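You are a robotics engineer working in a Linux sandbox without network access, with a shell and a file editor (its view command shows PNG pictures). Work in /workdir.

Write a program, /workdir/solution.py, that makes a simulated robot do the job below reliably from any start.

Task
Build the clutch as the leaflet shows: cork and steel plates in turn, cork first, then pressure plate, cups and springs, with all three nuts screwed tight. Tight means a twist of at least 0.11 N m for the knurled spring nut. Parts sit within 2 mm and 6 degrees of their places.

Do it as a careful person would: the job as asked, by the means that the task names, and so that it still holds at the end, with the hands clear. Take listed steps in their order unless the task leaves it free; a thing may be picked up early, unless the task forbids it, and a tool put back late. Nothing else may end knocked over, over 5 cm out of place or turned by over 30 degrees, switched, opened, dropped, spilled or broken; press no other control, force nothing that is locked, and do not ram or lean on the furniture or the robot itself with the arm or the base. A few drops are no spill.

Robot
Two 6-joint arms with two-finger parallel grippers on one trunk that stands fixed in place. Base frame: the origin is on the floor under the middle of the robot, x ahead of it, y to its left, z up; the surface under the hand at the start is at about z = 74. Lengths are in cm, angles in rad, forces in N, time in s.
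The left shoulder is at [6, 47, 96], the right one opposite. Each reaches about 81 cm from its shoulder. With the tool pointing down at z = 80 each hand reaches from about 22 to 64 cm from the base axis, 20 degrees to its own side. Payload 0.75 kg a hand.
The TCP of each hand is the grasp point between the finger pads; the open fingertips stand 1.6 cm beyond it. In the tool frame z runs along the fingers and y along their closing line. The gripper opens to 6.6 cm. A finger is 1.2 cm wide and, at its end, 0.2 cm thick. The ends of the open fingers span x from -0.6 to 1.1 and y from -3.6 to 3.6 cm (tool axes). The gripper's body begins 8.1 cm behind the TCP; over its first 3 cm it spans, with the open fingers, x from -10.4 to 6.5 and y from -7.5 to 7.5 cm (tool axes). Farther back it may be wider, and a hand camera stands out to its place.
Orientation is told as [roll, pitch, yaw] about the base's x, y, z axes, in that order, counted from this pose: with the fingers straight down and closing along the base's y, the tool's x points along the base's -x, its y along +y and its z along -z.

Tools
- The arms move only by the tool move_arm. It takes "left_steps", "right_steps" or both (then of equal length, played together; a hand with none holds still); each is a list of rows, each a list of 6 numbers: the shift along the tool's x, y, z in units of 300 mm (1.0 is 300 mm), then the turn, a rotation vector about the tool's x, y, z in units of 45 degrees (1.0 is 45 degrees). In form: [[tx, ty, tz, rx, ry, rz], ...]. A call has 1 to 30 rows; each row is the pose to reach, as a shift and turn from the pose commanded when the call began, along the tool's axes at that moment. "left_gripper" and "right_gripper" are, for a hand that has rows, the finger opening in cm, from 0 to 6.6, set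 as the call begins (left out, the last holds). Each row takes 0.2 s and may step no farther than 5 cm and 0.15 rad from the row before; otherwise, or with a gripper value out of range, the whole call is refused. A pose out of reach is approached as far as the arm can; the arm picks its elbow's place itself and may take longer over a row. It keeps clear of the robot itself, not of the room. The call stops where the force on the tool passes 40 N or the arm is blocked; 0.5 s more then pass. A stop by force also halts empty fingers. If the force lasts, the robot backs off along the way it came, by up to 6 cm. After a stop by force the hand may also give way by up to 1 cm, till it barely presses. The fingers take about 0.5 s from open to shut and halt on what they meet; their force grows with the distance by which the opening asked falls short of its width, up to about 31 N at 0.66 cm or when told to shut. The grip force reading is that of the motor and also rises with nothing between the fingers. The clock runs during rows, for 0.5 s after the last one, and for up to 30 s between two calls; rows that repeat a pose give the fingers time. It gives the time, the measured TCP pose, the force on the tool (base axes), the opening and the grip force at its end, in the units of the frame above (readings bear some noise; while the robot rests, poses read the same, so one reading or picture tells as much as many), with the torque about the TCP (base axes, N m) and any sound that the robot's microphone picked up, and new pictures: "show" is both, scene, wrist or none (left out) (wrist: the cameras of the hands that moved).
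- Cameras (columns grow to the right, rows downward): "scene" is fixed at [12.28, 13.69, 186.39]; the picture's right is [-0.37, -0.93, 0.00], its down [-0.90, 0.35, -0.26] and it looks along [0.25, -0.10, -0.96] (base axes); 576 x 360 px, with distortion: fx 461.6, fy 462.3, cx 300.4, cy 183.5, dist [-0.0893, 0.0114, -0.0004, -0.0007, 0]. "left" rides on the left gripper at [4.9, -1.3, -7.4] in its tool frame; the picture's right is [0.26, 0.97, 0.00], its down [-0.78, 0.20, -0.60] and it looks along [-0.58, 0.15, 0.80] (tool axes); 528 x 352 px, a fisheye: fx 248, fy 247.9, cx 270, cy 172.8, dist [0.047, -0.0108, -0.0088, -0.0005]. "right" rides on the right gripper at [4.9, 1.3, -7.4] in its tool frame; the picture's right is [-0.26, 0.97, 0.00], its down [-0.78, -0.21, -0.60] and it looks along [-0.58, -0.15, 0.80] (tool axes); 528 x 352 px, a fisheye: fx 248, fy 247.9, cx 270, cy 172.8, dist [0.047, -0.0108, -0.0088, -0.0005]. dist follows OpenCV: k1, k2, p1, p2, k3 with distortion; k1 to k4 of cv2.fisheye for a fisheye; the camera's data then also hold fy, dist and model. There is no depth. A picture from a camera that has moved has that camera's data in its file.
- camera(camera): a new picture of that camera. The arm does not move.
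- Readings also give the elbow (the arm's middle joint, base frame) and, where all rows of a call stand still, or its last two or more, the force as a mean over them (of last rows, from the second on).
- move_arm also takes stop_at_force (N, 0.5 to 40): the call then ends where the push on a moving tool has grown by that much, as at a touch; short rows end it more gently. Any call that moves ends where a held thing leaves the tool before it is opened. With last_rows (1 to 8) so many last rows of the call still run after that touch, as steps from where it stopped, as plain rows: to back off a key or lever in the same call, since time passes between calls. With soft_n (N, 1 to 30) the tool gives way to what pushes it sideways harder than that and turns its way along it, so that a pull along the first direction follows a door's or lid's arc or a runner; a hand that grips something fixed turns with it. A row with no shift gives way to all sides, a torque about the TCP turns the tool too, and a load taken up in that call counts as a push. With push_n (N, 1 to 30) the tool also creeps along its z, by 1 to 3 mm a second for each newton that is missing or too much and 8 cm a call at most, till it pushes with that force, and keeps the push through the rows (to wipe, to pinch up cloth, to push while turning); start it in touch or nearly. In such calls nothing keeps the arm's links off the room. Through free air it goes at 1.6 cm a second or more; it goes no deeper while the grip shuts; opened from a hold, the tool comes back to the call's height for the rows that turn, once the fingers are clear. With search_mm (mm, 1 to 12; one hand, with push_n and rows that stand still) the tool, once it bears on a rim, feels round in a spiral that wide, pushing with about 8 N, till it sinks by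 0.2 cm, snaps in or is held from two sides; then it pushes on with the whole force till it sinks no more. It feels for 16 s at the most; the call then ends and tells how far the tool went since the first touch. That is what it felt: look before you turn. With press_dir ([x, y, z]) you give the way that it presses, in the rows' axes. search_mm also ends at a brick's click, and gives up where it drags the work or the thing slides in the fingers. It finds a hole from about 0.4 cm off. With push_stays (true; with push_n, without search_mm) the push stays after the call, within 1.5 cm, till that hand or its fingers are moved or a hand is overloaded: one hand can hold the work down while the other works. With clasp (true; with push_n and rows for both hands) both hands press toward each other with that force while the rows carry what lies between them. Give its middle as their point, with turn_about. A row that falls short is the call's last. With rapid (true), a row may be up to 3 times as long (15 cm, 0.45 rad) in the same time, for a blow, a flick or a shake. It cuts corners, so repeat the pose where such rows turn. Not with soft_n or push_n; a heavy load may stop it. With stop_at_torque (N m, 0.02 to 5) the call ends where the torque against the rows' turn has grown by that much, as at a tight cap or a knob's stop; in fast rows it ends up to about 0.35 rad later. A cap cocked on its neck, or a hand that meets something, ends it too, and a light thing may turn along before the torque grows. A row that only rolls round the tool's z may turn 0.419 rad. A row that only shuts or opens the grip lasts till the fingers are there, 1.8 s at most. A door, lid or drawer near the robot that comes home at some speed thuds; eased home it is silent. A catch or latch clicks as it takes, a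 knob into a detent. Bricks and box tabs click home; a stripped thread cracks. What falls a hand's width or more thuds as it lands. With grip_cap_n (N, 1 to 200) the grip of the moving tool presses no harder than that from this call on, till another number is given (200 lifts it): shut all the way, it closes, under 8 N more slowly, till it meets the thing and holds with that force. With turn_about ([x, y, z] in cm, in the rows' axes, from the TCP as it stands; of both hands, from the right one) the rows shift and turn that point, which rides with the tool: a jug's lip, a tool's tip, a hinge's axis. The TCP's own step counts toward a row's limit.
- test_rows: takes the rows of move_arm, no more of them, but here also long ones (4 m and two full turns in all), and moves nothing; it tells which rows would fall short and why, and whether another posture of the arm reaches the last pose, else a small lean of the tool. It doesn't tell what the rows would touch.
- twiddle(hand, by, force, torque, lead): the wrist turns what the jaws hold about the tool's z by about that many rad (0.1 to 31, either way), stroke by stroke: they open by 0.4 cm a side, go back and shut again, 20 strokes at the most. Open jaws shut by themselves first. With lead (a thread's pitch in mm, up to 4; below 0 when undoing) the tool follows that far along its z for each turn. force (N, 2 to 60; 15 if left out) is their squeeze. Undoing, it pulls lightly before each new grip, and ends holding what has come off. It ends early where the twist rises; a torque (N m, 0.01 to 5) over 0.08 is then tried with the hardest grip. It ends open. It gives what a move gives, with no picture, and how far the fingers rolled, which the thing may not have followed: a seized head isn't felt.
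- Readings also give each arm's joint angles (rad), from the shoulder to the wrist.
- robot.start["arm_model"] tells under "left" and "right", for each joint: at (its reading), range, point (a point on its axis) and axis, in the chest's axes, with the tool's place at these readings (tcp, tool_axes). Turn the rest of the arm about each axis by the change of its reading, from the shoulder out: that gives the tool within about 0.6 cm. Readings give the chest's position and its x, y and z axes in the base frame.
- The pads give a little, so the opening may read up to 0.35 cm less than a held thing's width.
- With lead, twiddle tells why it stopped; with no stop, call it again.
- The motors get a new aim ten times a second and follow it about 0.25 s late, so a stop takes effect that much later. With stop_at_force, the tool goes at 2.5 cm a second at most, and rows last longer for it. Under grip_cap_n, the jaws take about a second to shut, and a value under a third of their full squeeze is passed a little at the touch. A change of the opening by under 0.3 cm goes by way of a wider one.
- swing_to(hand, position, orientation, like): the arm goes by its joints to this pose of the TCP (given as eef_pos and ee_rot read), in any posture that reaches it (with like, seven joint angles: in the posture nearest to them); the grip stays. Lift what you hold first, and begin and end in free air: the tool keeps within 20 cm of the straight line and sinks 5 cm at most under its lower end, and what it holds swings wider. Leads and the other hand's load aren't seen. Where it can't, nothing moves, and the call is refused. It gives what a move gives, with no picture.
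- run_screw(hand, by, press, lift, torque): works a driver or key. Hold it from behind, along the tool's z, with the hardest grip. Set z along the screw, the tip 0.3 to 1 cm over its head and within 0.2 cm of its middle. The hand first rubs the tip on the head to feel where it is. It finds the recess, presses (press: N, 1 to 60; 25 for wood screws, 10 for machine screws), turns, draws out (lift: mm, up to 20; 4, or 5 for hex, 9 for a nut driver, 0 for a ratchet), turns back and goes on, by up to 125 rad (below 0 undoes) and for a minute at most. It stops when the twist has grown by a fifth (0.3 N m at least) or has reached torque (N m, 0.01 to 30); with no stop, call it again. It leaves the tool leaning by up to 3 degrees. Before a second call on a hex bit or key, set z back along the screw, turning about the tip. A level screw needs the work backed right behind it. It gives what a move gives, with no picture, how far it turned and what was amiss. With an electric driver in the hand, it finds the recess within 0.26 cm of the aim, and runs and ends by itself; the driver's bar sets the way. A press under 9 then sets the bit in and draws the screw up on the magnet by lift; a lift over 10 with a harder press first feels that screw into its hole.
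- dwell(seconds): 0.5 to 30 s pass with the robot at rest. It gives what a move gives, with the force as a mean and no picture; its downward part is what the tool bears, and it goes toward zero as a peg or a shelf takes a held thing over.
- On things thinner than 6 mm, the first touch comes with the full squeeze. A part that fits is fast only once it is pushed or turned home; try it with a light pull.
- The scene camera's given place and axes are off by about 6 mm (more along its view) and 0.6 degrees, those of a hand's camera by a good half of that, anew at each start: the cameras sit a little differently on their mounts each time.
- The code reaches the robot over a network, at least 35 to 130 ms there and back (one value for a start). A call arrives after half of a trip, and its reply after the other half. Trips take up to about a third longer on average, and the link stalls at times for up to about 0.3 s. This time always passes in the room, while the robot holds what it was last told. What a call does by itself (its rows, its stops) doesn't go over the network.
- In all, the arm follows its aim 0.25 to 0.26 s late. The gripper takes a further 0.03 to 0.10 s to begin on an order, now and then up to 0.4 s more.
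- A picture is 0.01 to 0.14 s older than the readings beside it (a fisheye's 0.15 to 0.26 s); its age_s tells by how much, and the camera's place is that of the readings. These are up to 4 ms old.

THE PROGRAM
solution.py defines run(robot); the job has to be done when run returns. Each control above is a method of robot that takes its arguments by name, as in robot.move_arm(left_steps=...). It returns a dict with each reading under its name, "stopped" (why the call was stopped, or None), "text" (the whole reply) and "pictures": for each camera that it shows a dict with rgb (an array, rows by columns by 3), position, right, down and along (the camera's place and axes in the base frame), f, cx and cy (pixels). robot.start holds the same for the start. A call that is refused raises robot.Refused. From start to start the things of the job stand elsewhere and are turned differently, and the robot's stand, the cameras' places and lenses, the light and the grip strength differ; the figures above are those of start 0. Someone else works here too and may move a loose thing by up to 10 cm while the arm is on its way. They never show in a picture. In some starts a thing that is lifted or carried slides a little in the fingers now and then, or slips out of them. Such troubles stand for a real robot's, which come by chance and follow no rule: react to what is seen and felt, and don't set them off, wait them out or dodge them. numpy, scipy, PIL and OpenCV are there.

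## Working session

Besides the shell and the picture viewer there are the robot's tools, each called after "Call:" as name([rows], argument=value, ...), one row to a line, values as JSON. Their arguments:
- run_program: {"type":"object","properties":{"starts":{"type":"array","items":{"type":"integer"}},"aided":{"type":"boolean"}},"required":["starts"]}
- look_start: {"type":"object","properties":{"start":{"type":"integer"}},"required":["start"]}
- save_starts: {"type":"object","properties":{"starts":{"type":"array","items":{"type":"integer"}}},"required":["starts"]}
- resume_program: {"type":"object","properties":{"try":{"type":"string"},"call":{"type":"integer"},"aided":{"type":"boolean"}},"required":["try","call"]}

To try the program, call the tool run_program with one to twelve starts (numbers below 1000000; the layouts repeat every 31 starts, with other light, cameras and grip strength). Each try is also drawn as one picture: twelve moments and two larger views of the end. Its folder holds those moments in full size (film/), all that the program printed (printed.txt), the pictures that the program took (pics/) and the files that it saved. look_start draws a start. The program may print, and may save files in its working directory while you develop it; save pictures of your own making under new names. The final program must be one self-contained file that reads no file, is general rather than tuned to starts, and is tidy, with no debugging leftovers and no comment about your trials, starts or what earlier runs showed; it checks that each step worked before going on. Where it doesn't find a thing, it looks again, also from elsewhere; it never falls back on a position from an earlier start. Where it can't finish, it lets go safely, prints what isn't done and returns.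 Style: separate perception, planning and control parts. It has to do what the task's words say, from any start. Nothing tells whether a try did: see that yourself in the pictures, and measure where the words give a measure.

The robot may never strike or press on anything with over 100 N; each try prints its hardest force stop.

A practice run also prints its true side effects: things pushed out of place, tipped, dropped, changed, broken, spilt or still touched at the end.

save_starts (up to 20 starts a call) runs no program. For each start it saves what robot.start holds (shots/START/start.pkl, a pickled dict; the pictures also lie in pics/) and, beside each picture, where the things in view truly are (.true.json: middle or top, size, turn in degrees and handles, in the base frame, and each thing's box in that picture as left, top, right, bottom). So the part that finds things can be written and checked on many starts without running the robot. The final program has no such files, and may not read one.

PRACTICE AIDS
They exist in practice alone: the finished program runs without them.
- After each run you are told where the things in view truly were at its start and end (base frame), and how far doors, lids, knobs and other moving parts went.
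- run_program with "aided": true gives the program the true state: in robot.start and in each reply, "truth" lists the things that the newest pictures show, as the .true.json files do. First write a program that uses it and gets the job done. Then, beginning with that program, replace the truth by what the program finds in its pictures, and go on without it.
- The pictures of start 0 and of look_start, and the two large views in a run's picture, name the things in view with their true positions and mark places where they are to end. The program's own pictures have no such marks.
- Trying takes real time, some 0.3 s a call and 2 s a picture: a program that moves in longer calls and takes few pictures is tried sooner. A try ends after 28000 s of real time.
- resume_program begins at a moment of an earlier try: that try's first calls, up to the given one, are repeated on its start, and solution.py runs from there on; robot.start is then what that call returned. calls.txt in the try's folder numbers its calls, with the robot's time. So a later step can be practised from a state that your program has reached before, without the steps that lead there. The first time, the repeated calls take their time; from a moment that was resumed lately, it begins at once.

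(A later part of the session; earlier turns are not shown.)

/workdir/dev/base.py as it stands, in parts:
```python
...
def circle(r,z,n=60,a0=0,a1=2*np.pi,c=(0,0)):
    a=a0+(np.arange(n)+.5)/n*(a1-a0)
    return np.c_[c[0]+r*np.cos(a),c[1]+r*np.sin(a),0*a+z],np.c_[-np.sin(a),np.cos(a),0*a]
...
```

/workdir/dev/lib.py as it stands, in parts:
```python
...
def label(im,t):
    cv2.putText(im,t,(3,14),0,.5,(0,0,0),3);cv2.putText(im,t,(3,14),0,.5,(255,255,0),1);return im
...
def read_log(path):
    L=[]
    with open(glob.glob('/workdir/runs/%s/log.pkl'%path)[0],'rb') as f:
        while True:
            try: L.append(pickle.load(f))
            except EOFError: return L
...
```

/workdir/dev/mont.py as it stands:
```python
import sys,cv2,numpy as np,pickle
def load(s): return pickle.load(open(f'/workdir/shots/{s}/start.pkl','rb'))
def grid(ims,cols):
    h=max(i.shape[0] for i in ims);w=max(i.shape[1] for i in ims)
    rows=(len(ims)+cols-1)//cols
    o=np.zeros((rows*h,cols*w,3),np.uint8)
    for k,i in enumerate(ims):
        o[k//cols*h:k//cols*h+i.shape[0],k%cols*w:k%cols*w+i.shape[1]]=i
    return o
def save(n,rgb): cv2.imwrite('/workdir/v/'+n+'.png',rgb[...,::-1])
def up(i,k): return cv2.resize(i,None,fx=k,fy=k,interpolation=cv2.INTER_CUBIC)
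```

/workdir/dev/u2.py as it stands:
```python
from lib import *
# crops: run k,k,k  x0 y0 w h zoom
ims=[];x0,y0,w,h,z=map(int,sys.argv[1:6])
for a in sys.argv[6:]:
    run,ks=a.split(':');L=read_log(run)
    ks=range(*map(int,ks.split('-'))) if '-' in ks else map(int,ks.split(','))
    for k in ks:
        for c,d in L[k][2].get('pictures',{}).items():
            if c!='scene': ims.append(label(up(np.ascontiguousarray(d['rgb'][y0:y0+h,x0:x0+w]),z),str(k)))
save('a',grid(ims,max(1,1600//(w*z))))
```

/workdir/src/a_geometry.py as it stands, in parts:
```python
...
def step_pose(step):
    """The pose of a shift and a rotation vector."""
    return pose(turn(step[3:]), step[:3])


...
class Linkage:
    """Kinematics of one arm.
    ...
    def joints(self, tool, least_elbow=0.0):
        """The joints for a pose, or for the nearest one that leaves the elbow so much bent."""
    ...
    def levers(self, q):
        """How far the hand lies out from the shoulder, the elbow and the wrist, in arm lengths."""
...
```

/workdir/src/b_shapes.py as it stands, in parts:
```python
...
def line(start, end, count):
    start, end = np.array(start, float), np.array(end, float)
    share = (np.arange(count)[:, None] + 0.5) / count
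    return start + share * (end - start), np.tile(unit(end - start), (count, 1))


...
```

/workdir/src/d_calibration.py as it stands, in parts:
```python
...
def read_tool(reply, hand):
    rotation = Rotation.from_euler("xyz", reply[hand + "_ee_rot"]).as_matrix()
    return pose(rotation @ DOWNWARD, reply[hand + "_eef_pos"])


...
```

View /workdir/v/a.png

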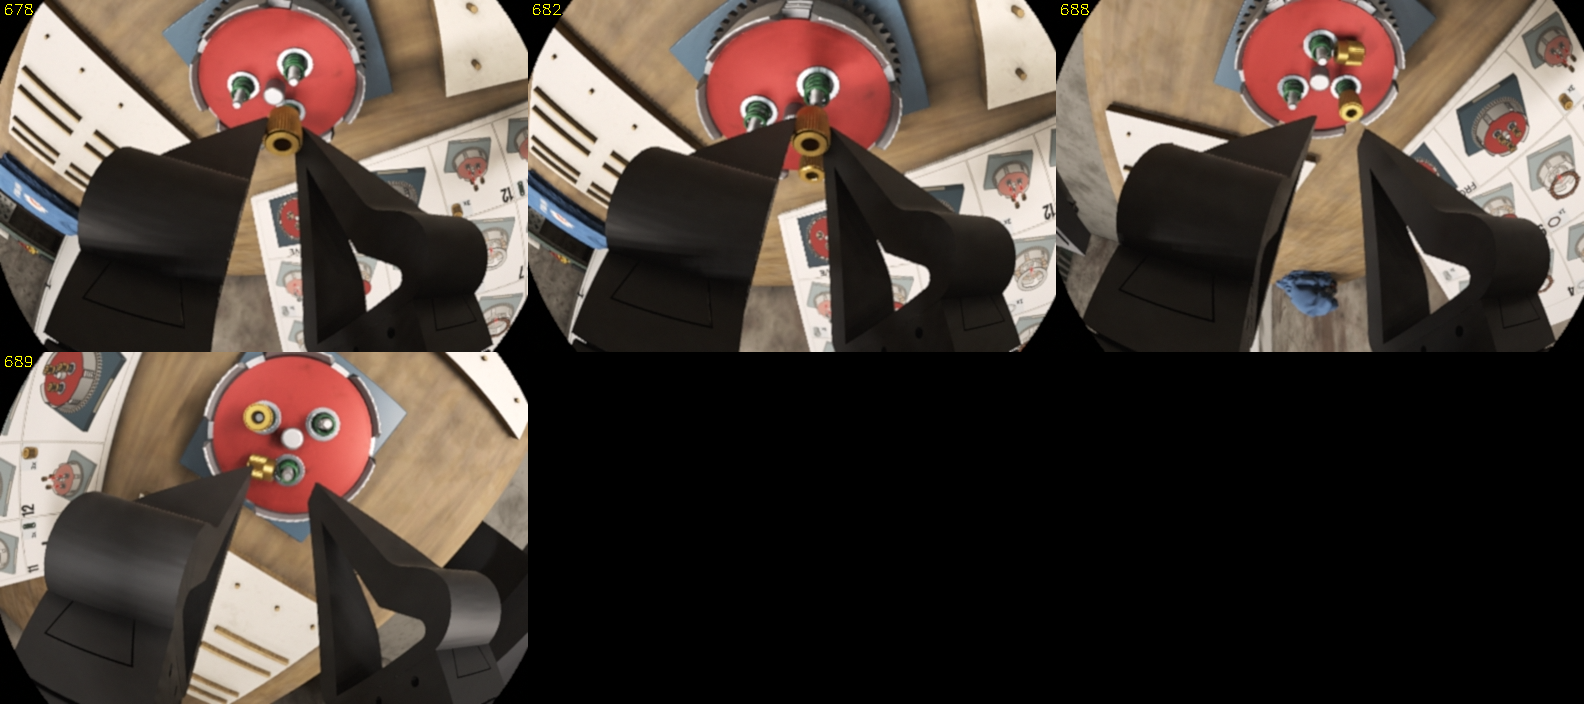

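```bash
cd /workdir; grep -v -E "lined|\] held|in basket" /tmp/n4.txt | sed -n '1,200p' | cut -c1-130 | awk '{printf "%s ;; ", $0} /spin|pull|DONE|IMPASSE|SETBACK|nut back/{print ""}' | sed 's/(left hand)://; s/  */ /g' | cut -c1-230
```

```text
[386] MOVE nut 0.00 left 0 True [31.92 22.72 74.84] yaw 0.0 lean 0.2 ;; [402] nut down [-0. 0.02 -0.08 -0. ] [-0.02 0.21 0.07] ;; [403] nut back True -0.34 [-0.12 0.04 0.05 -0.34] [-0.1 0.11 0.07] ;; 
[414] hold [ 0.12 -0.01 0.19 0.01] gap 1.38 lean 0 ;; [415] spin 5.18 of 5.20 False [-0.04 0.03 0.06] 1.38 ;; 
[420] hold [ 0.02 0.14 0.05 -0. ] gap 1.38 lean 0 ;; [421] spin 5.19 of 5.20 False [0.06 0.07 0.07] 1.39 ;; 
[426] hold [ 0.15 0.14 0.15 -0.01] gap 1.39 lean 0 ;; [427] spin 5.18 of 5.20 False [-0.08 -0.07 0.04] 1.38 ;; 
[431] hold [ 0.1 -0.02 0.14 -0. ] gap 1.38 lean 0 ;; [432] spin 5.18 of 5.20 False [ 0.03 -0.02 0.09] 1.38 ;; 
[436] hold [ 0.02 -0.07 0.19 -0.01] gap 1.39 lean 0 ;; [437] spin 5.19 of 5.20 False [0.07 0.01 0.03] 1.37 ;; 
[441] hold [ 0.04 -0.05 0.01 -0. ] gap 1.39 lean 0 ;; [442] spin 5.17 of 5.20 False [-0.04 -0.1 0.03] 1.38 ;; 
[446] hold [ 0.03 0.02 0.06 -0.01] gap 1.4 lean 0 ;; [447] spin 5.17 of 5.20 False [-0.1 0.01 0.06] 1.4 ;; 
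[451] hold [ 0.02 -0.09 0.2 -0.01] gap 1.39 lean 0 ;; [452] spin 2.97 of 5.20 True [-0.06 -0.11 -0.16] 1.33 ;; 
[456] hold [-0.01 -0.25 0.09 -0.01] gap 1.4 lean 0 ;; [457] pull 0.90 False [ 0.01 -0.07 0.12] 1.41 ;; 
[462] hold [ 0.09 -0.05 -0.23 0.01] gap 1.38 lean 0 ;; [463] spin 5.19 of 5.20 False [0.07 0.1 0.13] 1.39 ;; 
[468] hold [ 0. 0.04 -0.12 -0.01] gap 1.41 lean 0 ;; [469] spin 5.18 of 5.20 False [0.01 0.05 0.14] 1.36 ;; 
[474] hold [ 0.11 -0.03 -0.15 -0.01] gap 1.38 lean 0 ;; [475] spin 1.23 of 5.20 True [-0.15 -0.05 -0.02] 0.01 ;; 
[480] hold [ 0.04 -0.04 0.06 0. ] gap 1.37 lean 0 ;; [481] pull 0.89 False [-0.17 0.03 0.11] 1.37 ;; 
[487] hold [ 0.18 0.05 -0.4 -0. ] gap 1.39 lean 0 ;; [488] spin 1.05 of 5.20 True [-0.08 -0.02 -0.02] 0.0 ;; 
[493] hold [-0.02 0. 0.1 0. ] gap 1.37 lean 0 ;; [494] pull 0.90 False [0. 0.01 0.16] 1.37 ;; 
[499] hold [ 0.05 0.11 -0.34 -0.01] gap 1.38 lean 0 ;; [500] spin 1.42 of 5.20 True [ 0. 0.07 -0.17] 1.37 ;; 
[506] hold [ 0.06 -0.1 0.01 -0.01] gap 1.36 lean 0 ;; [507] pull 0.89 False [-0.01 0.1 0.14] 1.36 ;; 
[513] hold [ 0.11 -0.01 -0.44 -0. ] gap 1.38 lean 0 ;; [514] STOPPED 9 the held thing left the tool; ;; [516] SETBACK 9 (left hand): the held thing left the tool; ;; 
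[522] hold [0.08 0.01 0.18 0. ] gap 1.4 lean 0 ;; [523] spin 5.17 of 5.20 False [-0.02 -0.02 0.15] 1.39 ;; 
[527] hold [ 0.21 0.05 -0.16 -0. ] gap 1.39 lean 0 ;; [528] STOPPED 5 the held thing left the tool; ;; [530] SETBACK 5 (left hand): the held thing left the tool; ;; 
[534] hold [0.06 0.06 0.2 0.01] gap 1.4 lean 0 ;; [535] spin 5.18 of 5.20 False [0.02 0. 0.16] 1.39 ;; 
[539] hold [ 0.18 -0.02 0.27 -0. ] gap 1.39 lean 0 ;; [540] STOPPED 5 the held thing left the tool; ;; [542] SETBACK 5 (left hand): the held thing left the tool; ;; 
[547] hold [ 0.04 0.07 0.06 -0. ] gap 1.39 lean 0 ;; [548] spin 5.18 of 5.20 False [0.08 0.02 0.11] 1.38 ;; 
[553] hold [ 0.13 -0.06 0.33 -0.01] gap 1.39 lean 0 ;; [554] spin 1.28 of 5.20 True [ 0.01 0.01 -0.04] 0.0 ;; 
[559] hold [ 0.04 0.01 0.19 -0. ] gap 1.39 lean 0 ;; [560] pull 0.89 False [-0.05 -0.12 0.12] 1.38 ;; 
[565] hold [ 0.05 0.09 -0.3 0. ] gap 1.4 lean 0 ;; [566] spin 0.94 of 5.20 True [-0.03 -0.08 -0.07] 1.3 ;; 
[572] hold [ 0.06 -0.36 -0.08 0. ] gap 1.41 lean 0 ;; [573] pull 0.90 False [ 0.02 -0.07 0.15] 1.4 ;; 
[578] hold [ 0.13 -0.09 0.08 -0.01] gap 1.36 lean 0 ;; [579] STOPPED 5 the held thing left the tool; ;; [581] SETBACK 5 (left hand): the held thing left the tool; ;; 
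[585] hold [0.09 0.08 0.12 0. ] gap 1.38 lean 0 ;; [586] spin 0.90 of 5.20 True [-0.02 -0.09 -0.13] 1.39 ;; 
[593] hold [-0.08 0.02 -0.1 0. ] gap 1.37 lean 0 ;; [594] pull 0.90 False [ 0.08 -0.11 0.14] 1.36 ;; 
[598] hold [ 0.07 -0.05 0.22 -0.01] gap 1.35 lean 0 ;; [599] STOPPED 5 the held thing left the tool; ;; [601] SETBACK 5 (left hand): the held thing left the tool; ;; 
[605] hold [0.08 0.05 0.01 0. ] gap 1.4 lean 0 ;; [606] spin 5.18 of 5.20 False [-0.02 -0.09 0.1 ] 1.42 ;; 
[608] IMPASSE a nut was not felt to be tight ;; 
[608] MOVE nut 0.00 left 0 True [32.39 15.99 74.8 ] yaw -0.0 lean 0.1 ;; [623] nut down [ 0.05 -0.04 -0.2 0. ] [0.15 0.14 0.08] ;; [624] nut back True -0.48 [-0.06 -0.05 0.07 -0.47] [-0.03 -0.02 0.04] ;; 
[632] hold [ 0.07 -0.01 0.11 -0.01] gap 0.54 lean 0 ;; [634] SETBACK the fingers missed the nut on its stud ;; 
[639] hold [0. 0.08 0.2 0.01] gap 0.52 lean 0 ;; [641] SETBACK the fingers missed the nut on its stud ;; 
[646] hold [ 0.04 -0.01 0.16 -0. ] gap 0.53 lean 0 ;; [648] SETBACK the fingers missed the nut on its stud ;; 
[654] hold [ 0.02 0.05 0.11 -0. ] gap 0.55 lean 0 ;; [656] SETBACK the fingers missed the nut on its stud ;; 
[660] hold [ 0.1 -0.09 0.18 0. ] gap 0.58 lean 0 ;; [662] SETBACK the fingers missed the nut on its stud ;; 
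[670] hold [0.04 0.02 0.15 0. ] gap 0.53 lean 0 ;; [672] SETBACK the fingers missed the nut on its stud ;; 
[678] hold [ 0.09 -0.03 0.09 -0. ] gap 0.56 lean 0 ;; [680] SETBACK the fingers missed the nut on its stud ;; 
[680] IMPASSE the fingers missed the nut on its stud ;; 
[680] MOVE nut 0.39 left 15 True [50.48 6.71 76.32] yaw 0.0 lean 0.1 ;; [695] nut down [-0.01 0.01 -0.02 -0.01] [0.12 0.21 0.05] ;; [696] nut back True -0.12 [-0.02 0.06 0.06 -0.12] [ 0.15 -0.02 0.04] ;; 
[705] hold [0.03 0.01 0. 0. ] gap 1.39 lean 0 ;; [706] spin 5.19 of 5.20 False [-0.02 -0.02 0.06] 1.38 ;; 
[711] hold [ 0.05 -0.11 0.01 -0.01] gap 1.4 lean 0 ;; [712] spin 5.19 of 5.20 False [ 0.05 -0.01 0.07] 1.4 ;; 
[717] hold [-0.03 0.04 -0.11 0. ] gap 1.41 lean 0 ;; [718] spin 5.18 of 5.20 False [ 0.01 -0.07 0.05] 1.41 ;; 
[722] hold [ 0.18 0.08 -0.13 -0.01] gap 1.38 lean 0 ;; [723] spin 5.18 of 5.20 False [-0.02 0.1 0.06] 1.38 ;; 
[727] hold [ 0.14 0.06 -0.23 -0.01] gap 1.4 lean 0 ;; [728] spin 5.18 of 5.20 False [-0.12 0.02 0.06] 1.39 ;; 
[732] hold [ 0.17 0.11 -0.07 -0.01] gap 1.38 lean 0 ;; [733] spin 5.19 of 5.20 False [-0.12 -0.09 0.01] 1.38 ;; 
[737] hold [ 0.28 -0.04 0.14 -0.01] gap 1.4 lean 0 ;; [738] spin 5.18 of 5.20 False [-0.06 -0.06 0.01] 1.4 ;; 
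[742] hold [ 0.27 0.09 0.17 -0.01] gap 1.4 lean 0 ;; [743] spin 3.67 of 5.20 True [ 0.09 0.14 -0.08] 1.4 ;; 
[747] hold [ 0.07 0.06 -0.23 -0.01] gap 1.38 lean 0 ;; [748] pull 0.88 False [-0.01 0. 0.15] 1.38 ;; 
[755] hold [ 0.07 -0.02 0.14 0. ] gap 1.38 lean 0 ;; [756] spin 0.96 of 5.20 True [ 0.03 0.05 -0.11] 1.37 ;; 
[761] hold [-0.01 0.23 0.02 0.01] gap 1.39 lean 0 ;; [762] pull 0.47 True [-0.02 0.04 -0.15] 1.31 ;; 
[763] after [-0.06 0.03 0.3 ] 1.2 ;; [770] hold [ 0.04 0.13 -0.12 0. ] gap 1.36 lean 0 ;; [771] pull 0.90 False [ 0.07 -0.01 0.15] 1.36 ;; 
[775] hold [ 0.01 -0.05 0.06 -0.01] gap 1.4 lean 0 ;; [776] spin 1.21 of 5.20 True [-0.07 0. -0.13] 1.35 ;; 
[782] hold [ 0.05 0.01 -0.18 0. ] gap 1.37 lean 0 ;; [783] pull 0.89 False [ 0. -0.02 0.15] 1.37 ;; 
[787] hold [ 0.05 -0.14 0.23 -0.01] gap 1.39 lean 0 ;; [788] spin 0.78 of 5.20 True [-0.12 -0.17 -0.15] 1.39 ;; 
[793] hold [0.04 0.11 0.02 0.01] gap 1.38 lean 0 ;; [794] pull 0.39 True [-0.07 -0.06 -0.1 ] 1.27 ;; 
[795] after [-0.08 0.02 0.15] 1.14 ;; [801] hold [-0.05 0.08 0.03 -0. ] gap 1.35 lean 0 ;; [802] pull 0.90 False [ 0. -0.04 0.15] 1.39 ;; 
[809] hold [ 0. -0.03 -0.32 0. ] gap 1.38 lean 0 ;; [810] spin 1.70 of 5.20 True [-0.01 0.01 -0.11] 1.3 ;; 
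[815] hold [0.13 0.27 0.05 0.01] gap 1.38 lean 0 ;; [816] pull 0.39 True [-0.02 -0.01 -0.27] 1.28 ;; 
[817] after [0.01 0.02 0.12] 1.14 ;; [822] hold [-0.14 0.08 -0.22 -0. ] gap 1.42 lean 0 ;; [823] pull 0.89 False [0. 0.03 0.15] 1.37 ;; 
[828] hold [-0.07 -0.11 -0.19 -0.01] gap 1.4 lean 0 ;; [829] spin 2.37 of 5.20 True [-0.04 0. -0.18] 1.36 ;; 
[836] hold [ 0. -0.01 -0.29 -0. ] gap 1.37 lean 0 ;; [837] pull 0.89 False [-0.04 -0.01 0.12] 1.36 ;; 
[841] hold [ 0.05 -0.05 0.18 -0.01] gap 1.41 lean 0 ;; [842] spin 0.83 of 5.20 True [-0.05 0.02 -0.12] 1.36 ;; 
[847] hold [ 0.07 0.21 -0.55 0.01] gap 1.4 lean 0 ;; [848] pull 0.89 False [-0.01 0.03 0.07] 0.36 ;; 
[854] hold [ 0.02 -0.03 0.07 -0. ] gap 1.37 lean 0 ;; [855] spin 1.61 of 5.20 True [-0.08 -0.03 -0.1 ] 1.33 ;; 
[861] hold [-0.05 0.29 -0.36 0.01] gap 1.42 lean 0 ;; [862] pull 0.31 True [-0.01 0.02 -0.01] 1.32 ;; 
[863] after [-0.02 0.16 0.11] 1.21 ;; [868] hold [-0.04 0.06 -0.05 -0.01] gap 1.38 lean 0 ;; [869] pull 0.89 False [-0.07 0.03 0.15] 1.37 ;; 
[874] hold [ 0.1 -0.05 -0.25 -0.01] gap 1.4 lean 0 ;; [875] spin 1.23 of 5.20 True [-0.02 0.04 -0.12] 1.35 ;; 
[882] hold [-0.12 0.29 -0.27 0. ] gap 1.39 lean 0 ;; [883] pull 0.52 True [-0.06 0.02 -0.07] 1.39 ;; 
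[884] after [-0.04 0.05 0.2 ] 1.26 ;; [891] hold [-0.11 0.02 -0.17 -0. ] gap 1.41 lean 0 ;; [892] pull 0.89 False [-0.1 -0.02 0.12] 1.35 ;; 
[897] hold [-0. -0.07 0.3 -0.01] gap 1.37 lean 0 ;; [898] spin 0.85 of 5.20 True [ 0. 0.09 -0.11] 1.38 ;; 
[903] hold [ 0.09 0.17 -0.08 0.01] gap 1.39 lean 0 ;; [904] pull 0.30 True [ 0.07 0.06 -0.15] 1.29 ;; 
[905] after [-0.02 0.01 0.21] 1.04 ;; [910] hold [-0.09 0.09 -0.11 -0.01] gap 1.38 lean 0 ;; [911] pull 0.89 False [-0.03 0.07 0.19] 1.37 ;; 
[916] hold [-0.03 0.04 0.19 -0.01] gap 1.36 lean 0 ;; [917] spin 3.97 of 5.20 True [ 0. 0.06 -0.08] 1.37 ;; 
[924] hold [-0.08 -0.03 -0.14 0. ] gap 1.38 lean 0 ;; [925] pull 0.89 False [-0.04 0.06 0.13] 1.39 ;; 
[932] hold [-0.04 0.09 -0.34 -0. ] gap 1.4 lean 0 ;; [933] STOPPED 12 the held thing left the tool; ;; [935] SETBACK 12 (left hand): the held thing left the tool; ;; 
[940] hold [-0.07 -0.26 0.26 -0.01] gap 1.39 lean 0 ;; [941] STOPPED 5 the held thing left the tool; ;; [943] SETBACK 5 (left hand): the held thing left the tool; ;; 
[947] hold [-0.1 -0.03 0.08 -0. ] gap 1.38 lean 0 ;; [948] spin 5.19 of 5.20 False [0.05 0.04 0.13] 1.35 ;; 
[953] hold [ 0.07 -0.19 0.1 -0.01] gap 1.4 lean 0 ;; [954] spin 0.78 of 5.20 True [-0.03 0. -0.18] 1.39 ;; 
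[959] hold [ 0.03 0.36 -0.02 0.01] gap 1.34 lean 0 ;; [960] pull 0.29 True [-0.01 0.03 -0.07] 1.22 ;; 
[961] after [-0.03 -0.02 0.04] 1.07 ;; [965] hold [-0.1 -0.06 -0.26 -0.01] gap 1.42 lean 0 ;; [966] pull 0.88 False [ 0.01 -0.04 0.17] 1.41 ;; 
[971] hold [-0.04 -0.1 -0.04 0. ] gap 1.39 lean 0 ;; [972] STOPPED 13 the held thing left the tool; ;; [974] SETBACK 13 (left hand): the held thing left the tool; ;; 
[979] hold [-0.14 0.02 0.03 -0. ] gap 1.41 lean 0 ;; [980] spin 1.73 of 5.20 True [ 0.07 0.09 -0.08] 1.33 ;; 
[986] hold [ 0.03 0.21 -0.15 0.01] gap 1.37 lean 0 ;; [987] pull 0.45 True [-0.01 0.01 -0.11] 1.29 ;; 
[988] after [0.02 0.03 0.23] 1.09 ;; [993] hold [-0.05 -0.04 -0.26 -0. ] gap 1.39 lean 0 ;; [994] pull 0.89 False [-0.02 -0.05 0.16] 1.38 ;; 
[996] IMPASSE a nut was not felt to be tight ;; 
```

```bash
cd /workdir; ls runs/021_start4 | head; cat runs/021_start4/printed.txt | tail -20; cd dev; cat > /tmp/q.py <<'E'
from lib import *
for run in ('021_start4','021_start26','021_start8'):
    L=read_log(run);print(run, max(r['left_finger_force'] for n,kw,r in L if isinstance(r,dict)), max(r['right_finger_force'] for n,kw,r in L if isinstance(r,dict)))
    out=[]
    for k,(n,kw,r) in enumerate(L):
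        if k>385 and isinstance(r,dict) and r.get('pictures'):
            t=[(round(t['centre'][2],1),t['yaw']) for t in r['truth'] if 'nut' in t['name'] and t['centre'][2]>82]
            b=[t['yaw'] for t in r['truth'] if 'basket' in t['name']]
            if t and b: out.append('%d:%s'%(k,' '.join('%.1f/%d'%(z,(y-b[0])%360) for z,y in t)))
    print('; '.join(out))
print(L[700][2].get('truth') or L[689][2]['truth'][:4])
E
python3 - < /tmp/q.py | cut -c1-3500
```

```text
calls.txt
film
film.png
log.pkl
notes.txt
pics
printed.txt
solution.py
Setback: stopped in row 9 (left hand): the held thing left the tool; the commanded pose is now the measured one
Setback: stopped in row 5 (left hand): the held thing left the tool; the commanded pose is now the measured one
Setback: stopped in row 5 (left hand): the held thing left the tool; the commanded pose is now the measured one
Setback: stopped in row 5 (left hand): the held thing left the tool; the commanded pose is now the measured one
Setback: stopped in row 5 (left hand): the held thing left the tool; the commanded pose is now the measured one
Setback: a nut was not felt to be tight
Setback: the fingers missed the nut on its stud
Setback: the fingers missed the nut on its stud
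Setback: the fingers missed the nut on its stud
Setback: the fingers missed the nut on its stud
Setback: the fingers missed the nut on its stud
Setback: the fingers missed the nut on its stud
Setback: the fingers missed the nut on its stud
Setback: the fingers missed the nut on its stud
Setback: stopped in row 12 (left hand): the held thing left the tool; the commanded pose is now the measured one
Setback: stopped in row 5 (left hand): the held thing left the tool; the commanded pose is now the measured one
Setback: stopped in row 13 (left hand): the held thing left the tool; the commanded pose is now the measured one
Setback: a nut was not felt to be tight
Not felt to be tight: 3 of the nuts
021_start4 24.8 24.4
397:86.5/70; 401:83.6/70; 407:83.1/24; 408:83.1/24; 417:83.0/88; 423:82.9/151; 429:82.9/225; 434:82.8/288; 439:82.7/1; 444:82.6/62; 449:82.5/130; 454:82.5/15; 459:82.5/13; 465:82.5/10; 471:82.5/9; 476:82.5/10; 483:82.5/9; 489:82.5/8; 496:82.5/7; 502:82.5/7; 509:82.5/5; 516:82.5/4; 517:82.5/4; 525:82.5/3; 530:82.5/3; 531:82.5/3; 537:82.5/2; 542:82.5/2; 543:82.5/2; 550:82.5/1; 555:82.5/1; 562:82.5/0; 568:82.5/0; 575:82.5/359; 581:82.5/359; 582:82.5/359; 588:82.5/359; 596:82.5/359; 601:82.5/359; 602:82.5/359; 608:82.5/359; 609:82.5/359; 610:82.5/359; 617:82.5/359; 618:82.5/359; 621:82.5/359; 628:82.5/359; 629:82.5/359; 634:82.5/359; 635:82.5/359; 641:82.5/358; 642:82.5/358; 643:82.5/358; 648:82.5/359; 649:82.5/359; 656:82.5/358; 657:82.5/358; 662:82.5/358; 663:82.5/358; 664:82.5/358; 672:82.5/358; 673:82.5/358; 674:82.5/358; 680:82.5/358; 681:82.5/358; 682:82.5/358; 688:82.5/358; 689:82.5/358; 692:82.5/358; 700:82.5/358; 701:82.5/358; 708:82.5/359; 714:82.5/359; 720:82.5/359; 725:82.5/359; 730:82.5/359; 735:82.5/359; 740:82.5/359; 745:82.5/359; 750:82.5/358; 758:82.5/358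; 765:82.5/358; 773:82.5/358; 778:82.5/358; 785:82.5/358; 790:82.5/358; 797:82.5/358; 804:82.5/358; 812:82.5/358; 819:82.5/358; 825:82.5/358; 831:82.5/358; 839:82.5/358; 844:82.5/358; 850:82.5/358; 857:82.5/358; 865:82.5/358; 871:82.5/358; 877:82.5/358; 886:82.5/358; 894:82.5/358; 900:82.5/358; 907:82.5/358; 913:82.5/358; 919:82.5/358; 927:82.5/358; 935:82.5/358; 937:82.5/358; 943:82.5/359; 944:82.5/359; 950:82.5/359; 956:82.5/359; 963:82.5/359; 968:82.5/359; 974:82.5/359; 976:82.5/359; 982:82.5/358; 990:82.5/358; 996:82.5/358
021_start26 33.8 33.7
390:86.6/237; 393:83.6/236; 401:83.1/194; 402:83.1/194; 409:83.0/256; 414:82.9/343; 419:82.9/50; 424:82.8/114; 429:82.7/197; 434:82.6/261; 439:82.5/325; 445:82.5/186; 451:82.5/178; 460:82.5/176; 461:82.5/176; 462:82.5/176; 467:82.5/176; 468:82.5/176; 471:82.5/176; 478:82.5/176; 479:82.5/176; 488:82.5/176; 493:82.5/176; 499:82.5/176; 504:82.5/176; 509:82.5/176; 513:82.5/176; 517:82.5/176; 521:82.5/176; 529:82.5/176; 536:82.5/176; 538:82.5/176; 539:82.5/176; 547:82.5/176; 548:82.5/176; 553:82.5/176; 555:82.5/176; 556:82.5/176 82.5/147; 563:82.5/176 82.5/147; 564:82.5/176; 569:82.5/176; 580:82.5/178; 590:82.5/172; 599:82.5/172; 607:82.5/176; 619:82.5/176; 626:82.5/176; 627:82.5/176; 634:82.5/176; 639:82.5/176; 644:82.5/176; 650:82.5/176; 656:82.5/176; 662:82.5/177; 669:82.5/178; 675:82.5/178; 682:82.5/177; 689:82.5/177
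021_start8 33.8 33.8
425:86.6/163; 428:83.7/162; 434:83.1/133; 435:83.1/133; 441:83.1/53; 447:83.1/2; 454:83.1/283; 461:83.0/231; 467:83.0/157; 474:83.0/104; 480:83.0/22; 488:83.0/328; 494:82.9/249; 502:82.9/194; 509:82.9/77; 515:82.9/5; 522:82.9/311; 528:82.8/239; 535:82.8/187; 541:82.8/110; 548:82.8/58; 555:82.8/304; 562:82.7/234; 569:82.7/184; 575:82.7/109; 583:82.7/56; 589:82.7/333; 596:82.6/281; 602:82.6/203; 610:82.6/152; 616:82.6/57; 621:82.6/302; 627:82.5/230; 634:82.5/178; 640:82.5/123; 648:82.5/114; 655:82.5/113; 663:82.5/112; 670:82.5/111; 671:82.5/111; 672:82.5/111; 677:82.5/111; 678:82.5/111; 682:82.5/111; 688:82.5/111; 689:82.5/111; 695:82.5/111; 696:82.5/111; 701:82.5/111; 702:82.5/111; 703:82.5/111; 711:82.5/111; 712:82.5/111; 713:82.5/111; 721:82.5/111; 722:82.5/111; 723:82.5/111; 729:82.5/111; 730:82.5/111; 731:82.5/111; 737:82.5/111; 738:82.5/111; 739:82.5/111; 745:82.5/111; 747:82.5/111; 748:82.5/111; 753:82.5/111; 754:82.5/111; 757:82.5/111; 765:82.5/111; 767:82.5/111; 773:82.5/111; 774:82.5/111; 775:82.5/111; 781:82.5/111; 782:82.5/111; 788:82.5/111; 789:82.5/111; 790:82.5/111; 798:82.5/111; 799:82.5/111; 807:82.5/111; 808:82.5/111; 809:82.5/111; 816:82.5/112; 817:82.5/112; 823:82.5/111
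[{'name': 'clutch basket', 'centre': [52.9, 3.3, 78.3], 'size': [15.2, 13.6, 8.6], 'yaw': -92.0, 'tilt': 0, 'foot_top_z': [74.0, 82.6]}, {'name': 'cork plate', 'centre': [52.9, 3.3, 78.3], 'size': [11.1, 10.2, 0.4], 'yaw': -152.0, 'tilt': 0, 'foot_top_z': [78.1, 78.4]}, {'name': 'steel plate', 'centre': [52.9, 3.3, 79.0], 'size': [9.9, 9.9, 0.2], 'yaw': -32.0, 'tilt': 0, 'foot_top_z': [78.9, 79.1]}, {'name': 'cork plate', 'centre': [52.9, 3.3, 79.8], 'size': [11.1, 10.2, 0.4], 'yaw': -32.0, 'tilt': 0, 'foot_top_z': [79.6, 79.9]}, {'name': 'steel plate', 'centre': [52.9, 3.3, 79.5], 'size': [9.9, 9.9, 0.2], 'yaw': 28.0, 'tilt': 0, 'foot_top_z': [79.4, 79.6]}, {'name': 'cork plate', 'centre': [52.9, 3.3, 78.8], 'size': [11.1, 10.2, 0.4], 'yaw': 88.0, 'tilt': 0, 'foot_top_z': [78.6, 78.9]}, {'name': 'steel plate', 'centre': [52.9, 3.3, 78.5], 'size': [9.9, 9.9, 0.2], 'yaw': -152.0, 'tilt': 0, 'foot_top_z': [78.4, 78.6]}, {'name': 'cork plate', 'centre': [52.9, 3.3, 79.3], 'size': [11.1, 10.2, 0.4], 'yaw': -152.0, 'tilt': 0, 'foot_top_z': [79.1, 79.4]}, {'name': 'pressure plate', 'centre': [52.8, 3.3, 80.8], 'size': [10.2, 10.2, 1.6], 'yaw': 147.0, 'tilt': 0, 'foot_top_z': [80.0, 81.6]}, {'name': 'spring cup', 'centre': [51.9, 5.2, 79.6], 'size': [2.1, 2.1, 2.0], 'yaw': 130.0, 'tilt': 0, 'foot_top_z': [78.6, 80.6]}, {'name': 'clutch spring', 'centre': [55.0, 3.2, 80.2], 'size': [1.3, 1.3, 3.0], 'yaw': 12.0, 'tilt': 0, 'foot_top_z': [78.7, 81.7]}, {'name': 'spring cup', 'centre': [51.7, 1.6, 79.6], 'size': [2.1, 2.1, 2.0], 'yaw': 46.0, 'tilt': 0, 'foot_top_z': [78.6, 80.6]}, {'name': 'clutch spring', 'centre': [51.7, 1.6, 80.2], 'size': [1.3, 1.3, 3.0], 'yaw': -64.0, 'tilt': 0, 'foot_top_z': [78.7, 81.7]}, {'name': 'spring cup', 'centre': [55.0, 3.2, 79.6], 'size': [2.1, 2.1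, 2.0], 'yaw': -32.0, 'tilt': 0, 'foot_top_z': [78.6, 80.6]}, {'name': 'clutch spring', 'centre': [51.9, 5.2, 80.2], 'size': [1.3, 1.3, 3.0], 'yaw': 85.0, 'tilt': 0, 'foot_top_z': [78.7, 81.7]}, {'name': 'knurled spring nut', 'centre': [55.0, 3.2, 82.5], 'size': [1.5, 1.5, 1.6], 'yaw': 19.0, 'tilt': 0, 'foot_top_z': [81.7, 83.3]}]
```

```bash
cd /workdir/dev; sed -n '/^\[4[0-9]\] MOVE/,$p;' ../runs/021_start28/notes.txt | head -0; awk -F'[][]' '$2>=44 && $2<=66' ../runs/021_start28/notes.txt | grep -v -E "there|seat fits" | cut -c1-200; python3 u2.py 100 0 330 230 1 021_start28:46-62
```

```text
[44] gap 1.71 of 1.8099999999999996 [ 0.15  0.12  0.64 -0.  ]
[45] held [ 0.12 -0.01 -0.14 -1.61 -0.02 -1.79] 0.66 181 gap 1.71 [35.92 56.77 80.9 ] yaw -93.7 lean 1.5 ('TRUE', [34.9, 56.7, 80.7], -94.0, 2)
[46] held [ 0.    0.02  0.01 -0.15  0.18 -0.21] 0.68 180 gap 1.71 [41.18 19.84 86.33] yaw -125.3 lean 0.3 ('TRUE', [39.9, 19.8, 86.2], -125.0, 0)
[46]   basket 0.54 277 [41.02 19.87 73.93] yaw 175.0 lean 0.2 ('TRUE', [39.7, 19.8, 78.3], 175.0, 0)
[46]   in basket [-0.2   0.02 12.41] yaw 59.7 lean 0.3
[50] held [ 0.    0.01  0.01 -0.05 -0.08 -0.1 ] 0.66 179 gap 1.71 [41.12 19.86 82.77] yaw -125.0 lean 0.2 ('TRUE', [39.8, 19.8, 82.6], -125.0, 0)
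[50]   basket 0.55 231 [41.07 19.83 73.94] yaw 174.9 lean 0.4 ('TRUE', [39.7, 19.8, 78.3], 175.0, 0)
[50]   in basket [-0.11  0.01  8.83] yaw 60.1 lean 0.5
[51] lined [-0.03  0.01  0.73  0.  ]
[54] held [ 0.    0.01  0.01 -0.06 -0.   -0.11] 0.69 178 gap 1.71 [40.96 19.87 81.  ] yaw -125.1 lean 0.2 ('TRUE', [39.7, 19.8, 80.9], -126.0, 0)
[54]   basket 0.54 237 [41.08 19.85 73.91] yaw 175.0 lean 0.4 ('TRUE', [39.7, 19.8, 78.3], 175.0, 0)
[54]   in basket [0.09 0.04 7.09] yaw 59.9 lean 0.4
[58] lined [0.08 0.06 0.5  0.  ]
[59] lowered [0.13 0.03 0.25 0.  ]
[61]   basket 0.50 389 [41.02 19.78 73.89] yaw 174.8 lean 0.3 ('TRUE', [39.7, 19.8, 78.3], 175.0, 0)
[61] LAID cork plate hang 2.92 [0.35 0.07 6.98] yaw -2.1 lean 5.9 want [0.  0.  4.5] yaw 0.0 lean 0.0 0.37 220 ('TRUE', [39.3, 19.8, 80.9], -129.0, 11) ('TRUE', [39.7, 19.8, 78.3], 175.0, 0)
[62]   basket 0.46 521 [40.93 19.78 73.9 ] yaw 174.7 lean 0.3 ('TRUE', [39.7, 19.8, 78.3], 175.0, 0)
[62] LAID cork plate hang 3.26 [0.32 0.05 6.98] yaw -3.9 lean 10.6 want [0.  0.  4.5] yaw 0.0 lean 0.0 0.72 286 ('TRUE', [39.3, 19.8, 80.9], -129.0, 11) ('TRUE', [39.7, 19.8, 78.3], 175.0, 0)
[63]   basket 0.60 328 [40.99 19.83 73.83] yaw 174.8 lean 0.4 ('TRUE', [39.7, 19.8, 78.3], 175.0, 0)
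[66] eased [ 0.14  0.03  0.27 -0.  ]
```

View /workdir/v/a.png

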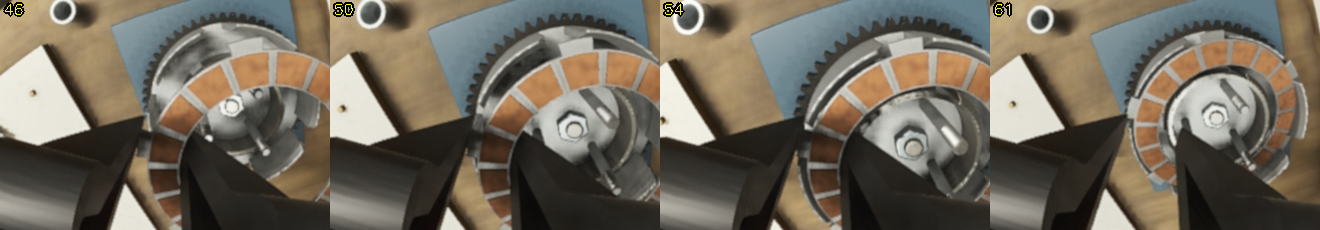

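```bash
cd /workdir/dev; cat > lag.py <<'E'
from lib import *
def lags(run,h):
    L=read_log(run);S=L[0][2];lk=Linkage(S['arm_model'][h],np.array(S['chest position']))
    cmd=read_tool(S,h);q0=lk.joints(cmd);a0=q0;out=[]
    for k,(n,kw,r) in enumerate(L[1:],1):
        if not isinstance(r,dict) or h+'_steps' not in kw: continue
        if r['stopped'] or 'turn_about' in kw: break
        s=np.array(kw[h+'_steps'][-1]);cmd=cmd@step_pose(np.r_[s[:3]*30,s[3:]*np.pi/4])
        a=lk.joints(cmd);q=lk.joints(read_tool(r,h));out.append((k,a-q,q-q0,a-a0,lk.levers(q),len(kw[h+'_steps'])));q0,a0=q,a
    return out
if __name__=='__main__':
    W,H=520,260;rows=[]
    for run in sys.argv[1:]:
        o=lags(run,'left');ims=[]
        for j,sag in ((0,0),(1,-.022),(2,-.02)):
            im=np.full((H,W,3),255,np.uint8)
            for v in range(-30,31,10): cv2.line(im,(0,H//2-v*4),(W,H//2-v*4),(200,200,200) if v else (0,0,0))
            for i,(k,lag,dq,da,lev,n) in enumerate(o[:W//2]):
                y=(lag[j]-sag*lev[max(j-1,0)])*1e3;c=(255,0,0) if dq[j]>.002 else (0,0,255) if dq[j]<-.002 else (170,170,170)
                cv2.circle(im,(2*i,int(H//2-y*4)),2,c,-1)
            ims.append(label(im,'%s j%d'%(run,j)))
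        rows+=ims
    save('a',grid(rows,3))
E
python3 lag.py 021_start28 021_start26 021_start4 021_start11
```

```text
(no output)
```

View /workdir/v/a.png

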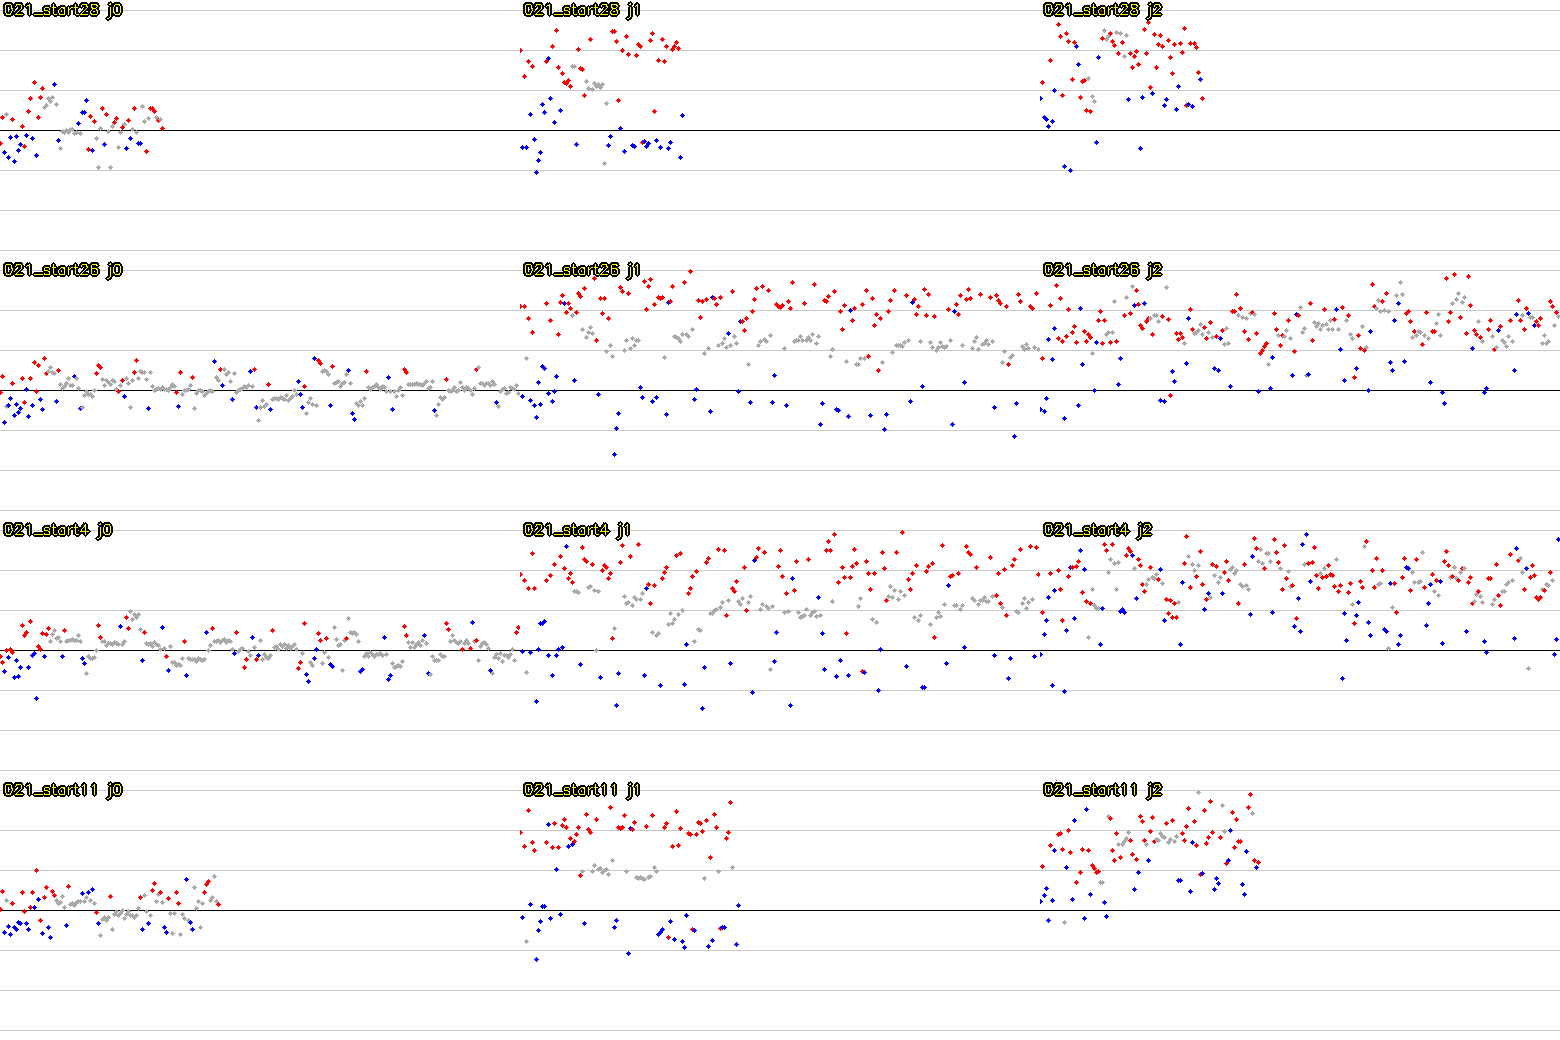

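```bash
cd /workdir/dev; cat > /tmp/q.py <<'E'
from lag import *
np.set_printoptions(precision=1)
L=read_log('021_start28')
for k,lag,dq,da,lev,n in lags('021_start28','left'):
    if 37<=k<=60: print(k,n,'z %.2f'%L[k][2]['left_eef_pos'][2],'lag',lag[:5]*1e3,'dq',dq[:5]*1e3,'da',da[:5]*1e3,L[k][1].get('left_gripper',''))
E
python3 - < /tmp/q.py
```

```text
37 16 z 82.01 lag [ 8.  -6.1  1.7 20.1 -1.6] dq [ 730.3 -751.5 1249.9    9.1 -272. ] da [ 735.2 -752.7 1245.    28.8 -262. ] 4.0
38 5 z 79.30 lag [10.5  3.1  6.5 14.3 -0.6] dq [  6.6  80.5  13.9  -7.2 -90. ] da [  9.1  89.7  18.7 -13.  -89. ] 
39 1 z 78.24 lag [ 5.7  1.1  7.  25.2  0.3] dq [  1.1  33.8   2.1  -2.8 -29.3] da [ -3.7  31.8   2.6   8.  -28.3] 2.8099999999999996
40 1 z 78.05 lag [ 6.2  0.6 -0.4 27.1  7.4] dq [  0.6   4.5   2.4   0.9 -18.2] da [  1.1   4.1  -5.    2.9 -11.2] 
41 1 z 77.27 lag [ 7.8  1.6  7.9 29.9  1.7] dq [-0.5 26.   0.4 -2.  -9.7] da [  1.1  27.    8.7   0.8 -15.4] 
42 1 z 77.07 lag [ 7.2  0.  -0.2 28.4 -4.9] dq [ 0.1  5.1  3.1  5.2 -5.7] da [ -0.5   3.5  -5.    3.8 -12.3] 
43 1 z 77.06 lag [  8.2   4.9   3.3  18.7 -15.6] dq [-0.8  0.3 -0.4  5.3 -7.5] da [  0.2   5.1   3.   -4.5 -18.3] 
44 3 z 77.04 lag [ 11.3   5.    2.1  21.5 -12. ] dq [-3.9  0.2  0.7 -2.8 -3.6] da [-0.8  0.3 -0.4 -0.   0. ] 0.0
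45 6 z 81.18 lag [  6.3 -14.4  -9.1  18.7   4.2] dq [  -0.8 -129.9  -11.    -5.5  141. ] da [  -5.8 -149.2  -22.3   -8.2  157.2] 
46 16 z 86.64 lag [-2.7  3.9  9.4 -7.1 -6.2] dq [-919.8  267.8 -678.1  -28.6  410.6] da [-928.8  286.1 -659.6  -54.5  400.3] 
47 2 z 84.68 lag [ -4.5  -0.8  21.3  -6.6 -13. ] dq [  1.   31.1  21.2  -5.7 -54.1] da [ -0.9  26.4  33.1  -5.2 -60.9] 
48 1 z 83.21 lag [-0.5 -1.  14.9 -6.  -7.7] dq [ -0.1  24.6  15.1  -4.9 -21.1] da [  3.9  24.4   8.7  -4.3 -15.9] 
49 1 z 83.10 lag [ -0.6  -7.5  16.7  -5.9 -11. ] dq [  0.    2.2  -0.3   4.8 -13.4] da [ -0.1  -4.2   1.5   4.9 -16.7] 
50 1 z 83.10 lag [-0.2 -4.  14.5 -7.  -4.4] dq [-0.4 -1.2  1.9  1.2 -6.6] da [ 0.   2.3 -0.3  0.  -0. ] 
51 1 z 83.05 lag [-0.7 -5.9 15.3 -7.9 -1.4] dq [ 0.1  0.6  1.  -2.6  2. ] da [-0.4 -1.2  1.9 -3.5  5. ] 
52 2 z 81.56 lag [  0.1   6.4  16.2  -4.8 -11.2] dq [ -0.9  25.1  15.2  -4.9 -28.7] da [ -0.1  37.4  16.   -1.8 -38.5] 
53 1 z 81.43 lag [ 0.1 -6.1 14.2 -1.8 -8.7] dq [ -0.9   0.9   2.8   3.9 -18.4] da [ -0.8 -11.6   0.8   6.9 -16. ] 
54 1 z 81.36 lag [-0.9 -4.6 13.3 -1.3 -1.5] dq [ 0.2 -0.6  3.7 -0.5 -7.3] da [-0.9  1.   2.8 -0.  -0. ] 
55 1 z 81.35 lag [-0.6 -5.2 16.5  4.3 -8.9] dq [-0.2 -0.   0.4 -0.  -0.4] da [ 0.2 -0.6  3.7  5.6 -7.8] 
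56 1 z 81.23 lag [ 1.7 -4.6 11.3  3.5 -0.7] dq [ -2.5  -0.5   5.6   6.8 -11.3] da [-0.2 -0.   0.4  6.  -3.1] 
57 1 z 81.22 lag [-0.8 -5.4 16.2  9.8 -7.4] dq [ 0.   0.2  0.1 -0.  -0.2] da [-2.5 -0.5  5.   6.3 -6.9] 
58 1 z 81.18 lag [ 4.4 -4.7 13.9  1.7 -5.2] dq [-5.2 -0.4  2.4 13.7 -4.1] da [ 0.   0.2  0.1  5.6 -1.9] 
59 1 z 81.18 lag [  4.4 -24.5  10.5   2.7  -1. ] dq [-4.1  0.8 -1.3  9.8  4. ] da [ -4.1 -19.   -4.7  10.8   8.2] 
60 3 z 81.27 lag [ 7.4 -9.4 15.7 -1.7 -4. ] dq [-7.  -2.  -0.   4.2  2.8] da [-4.  13.1  5.2 -0.2 -0.2] 2.3099999999999996
```

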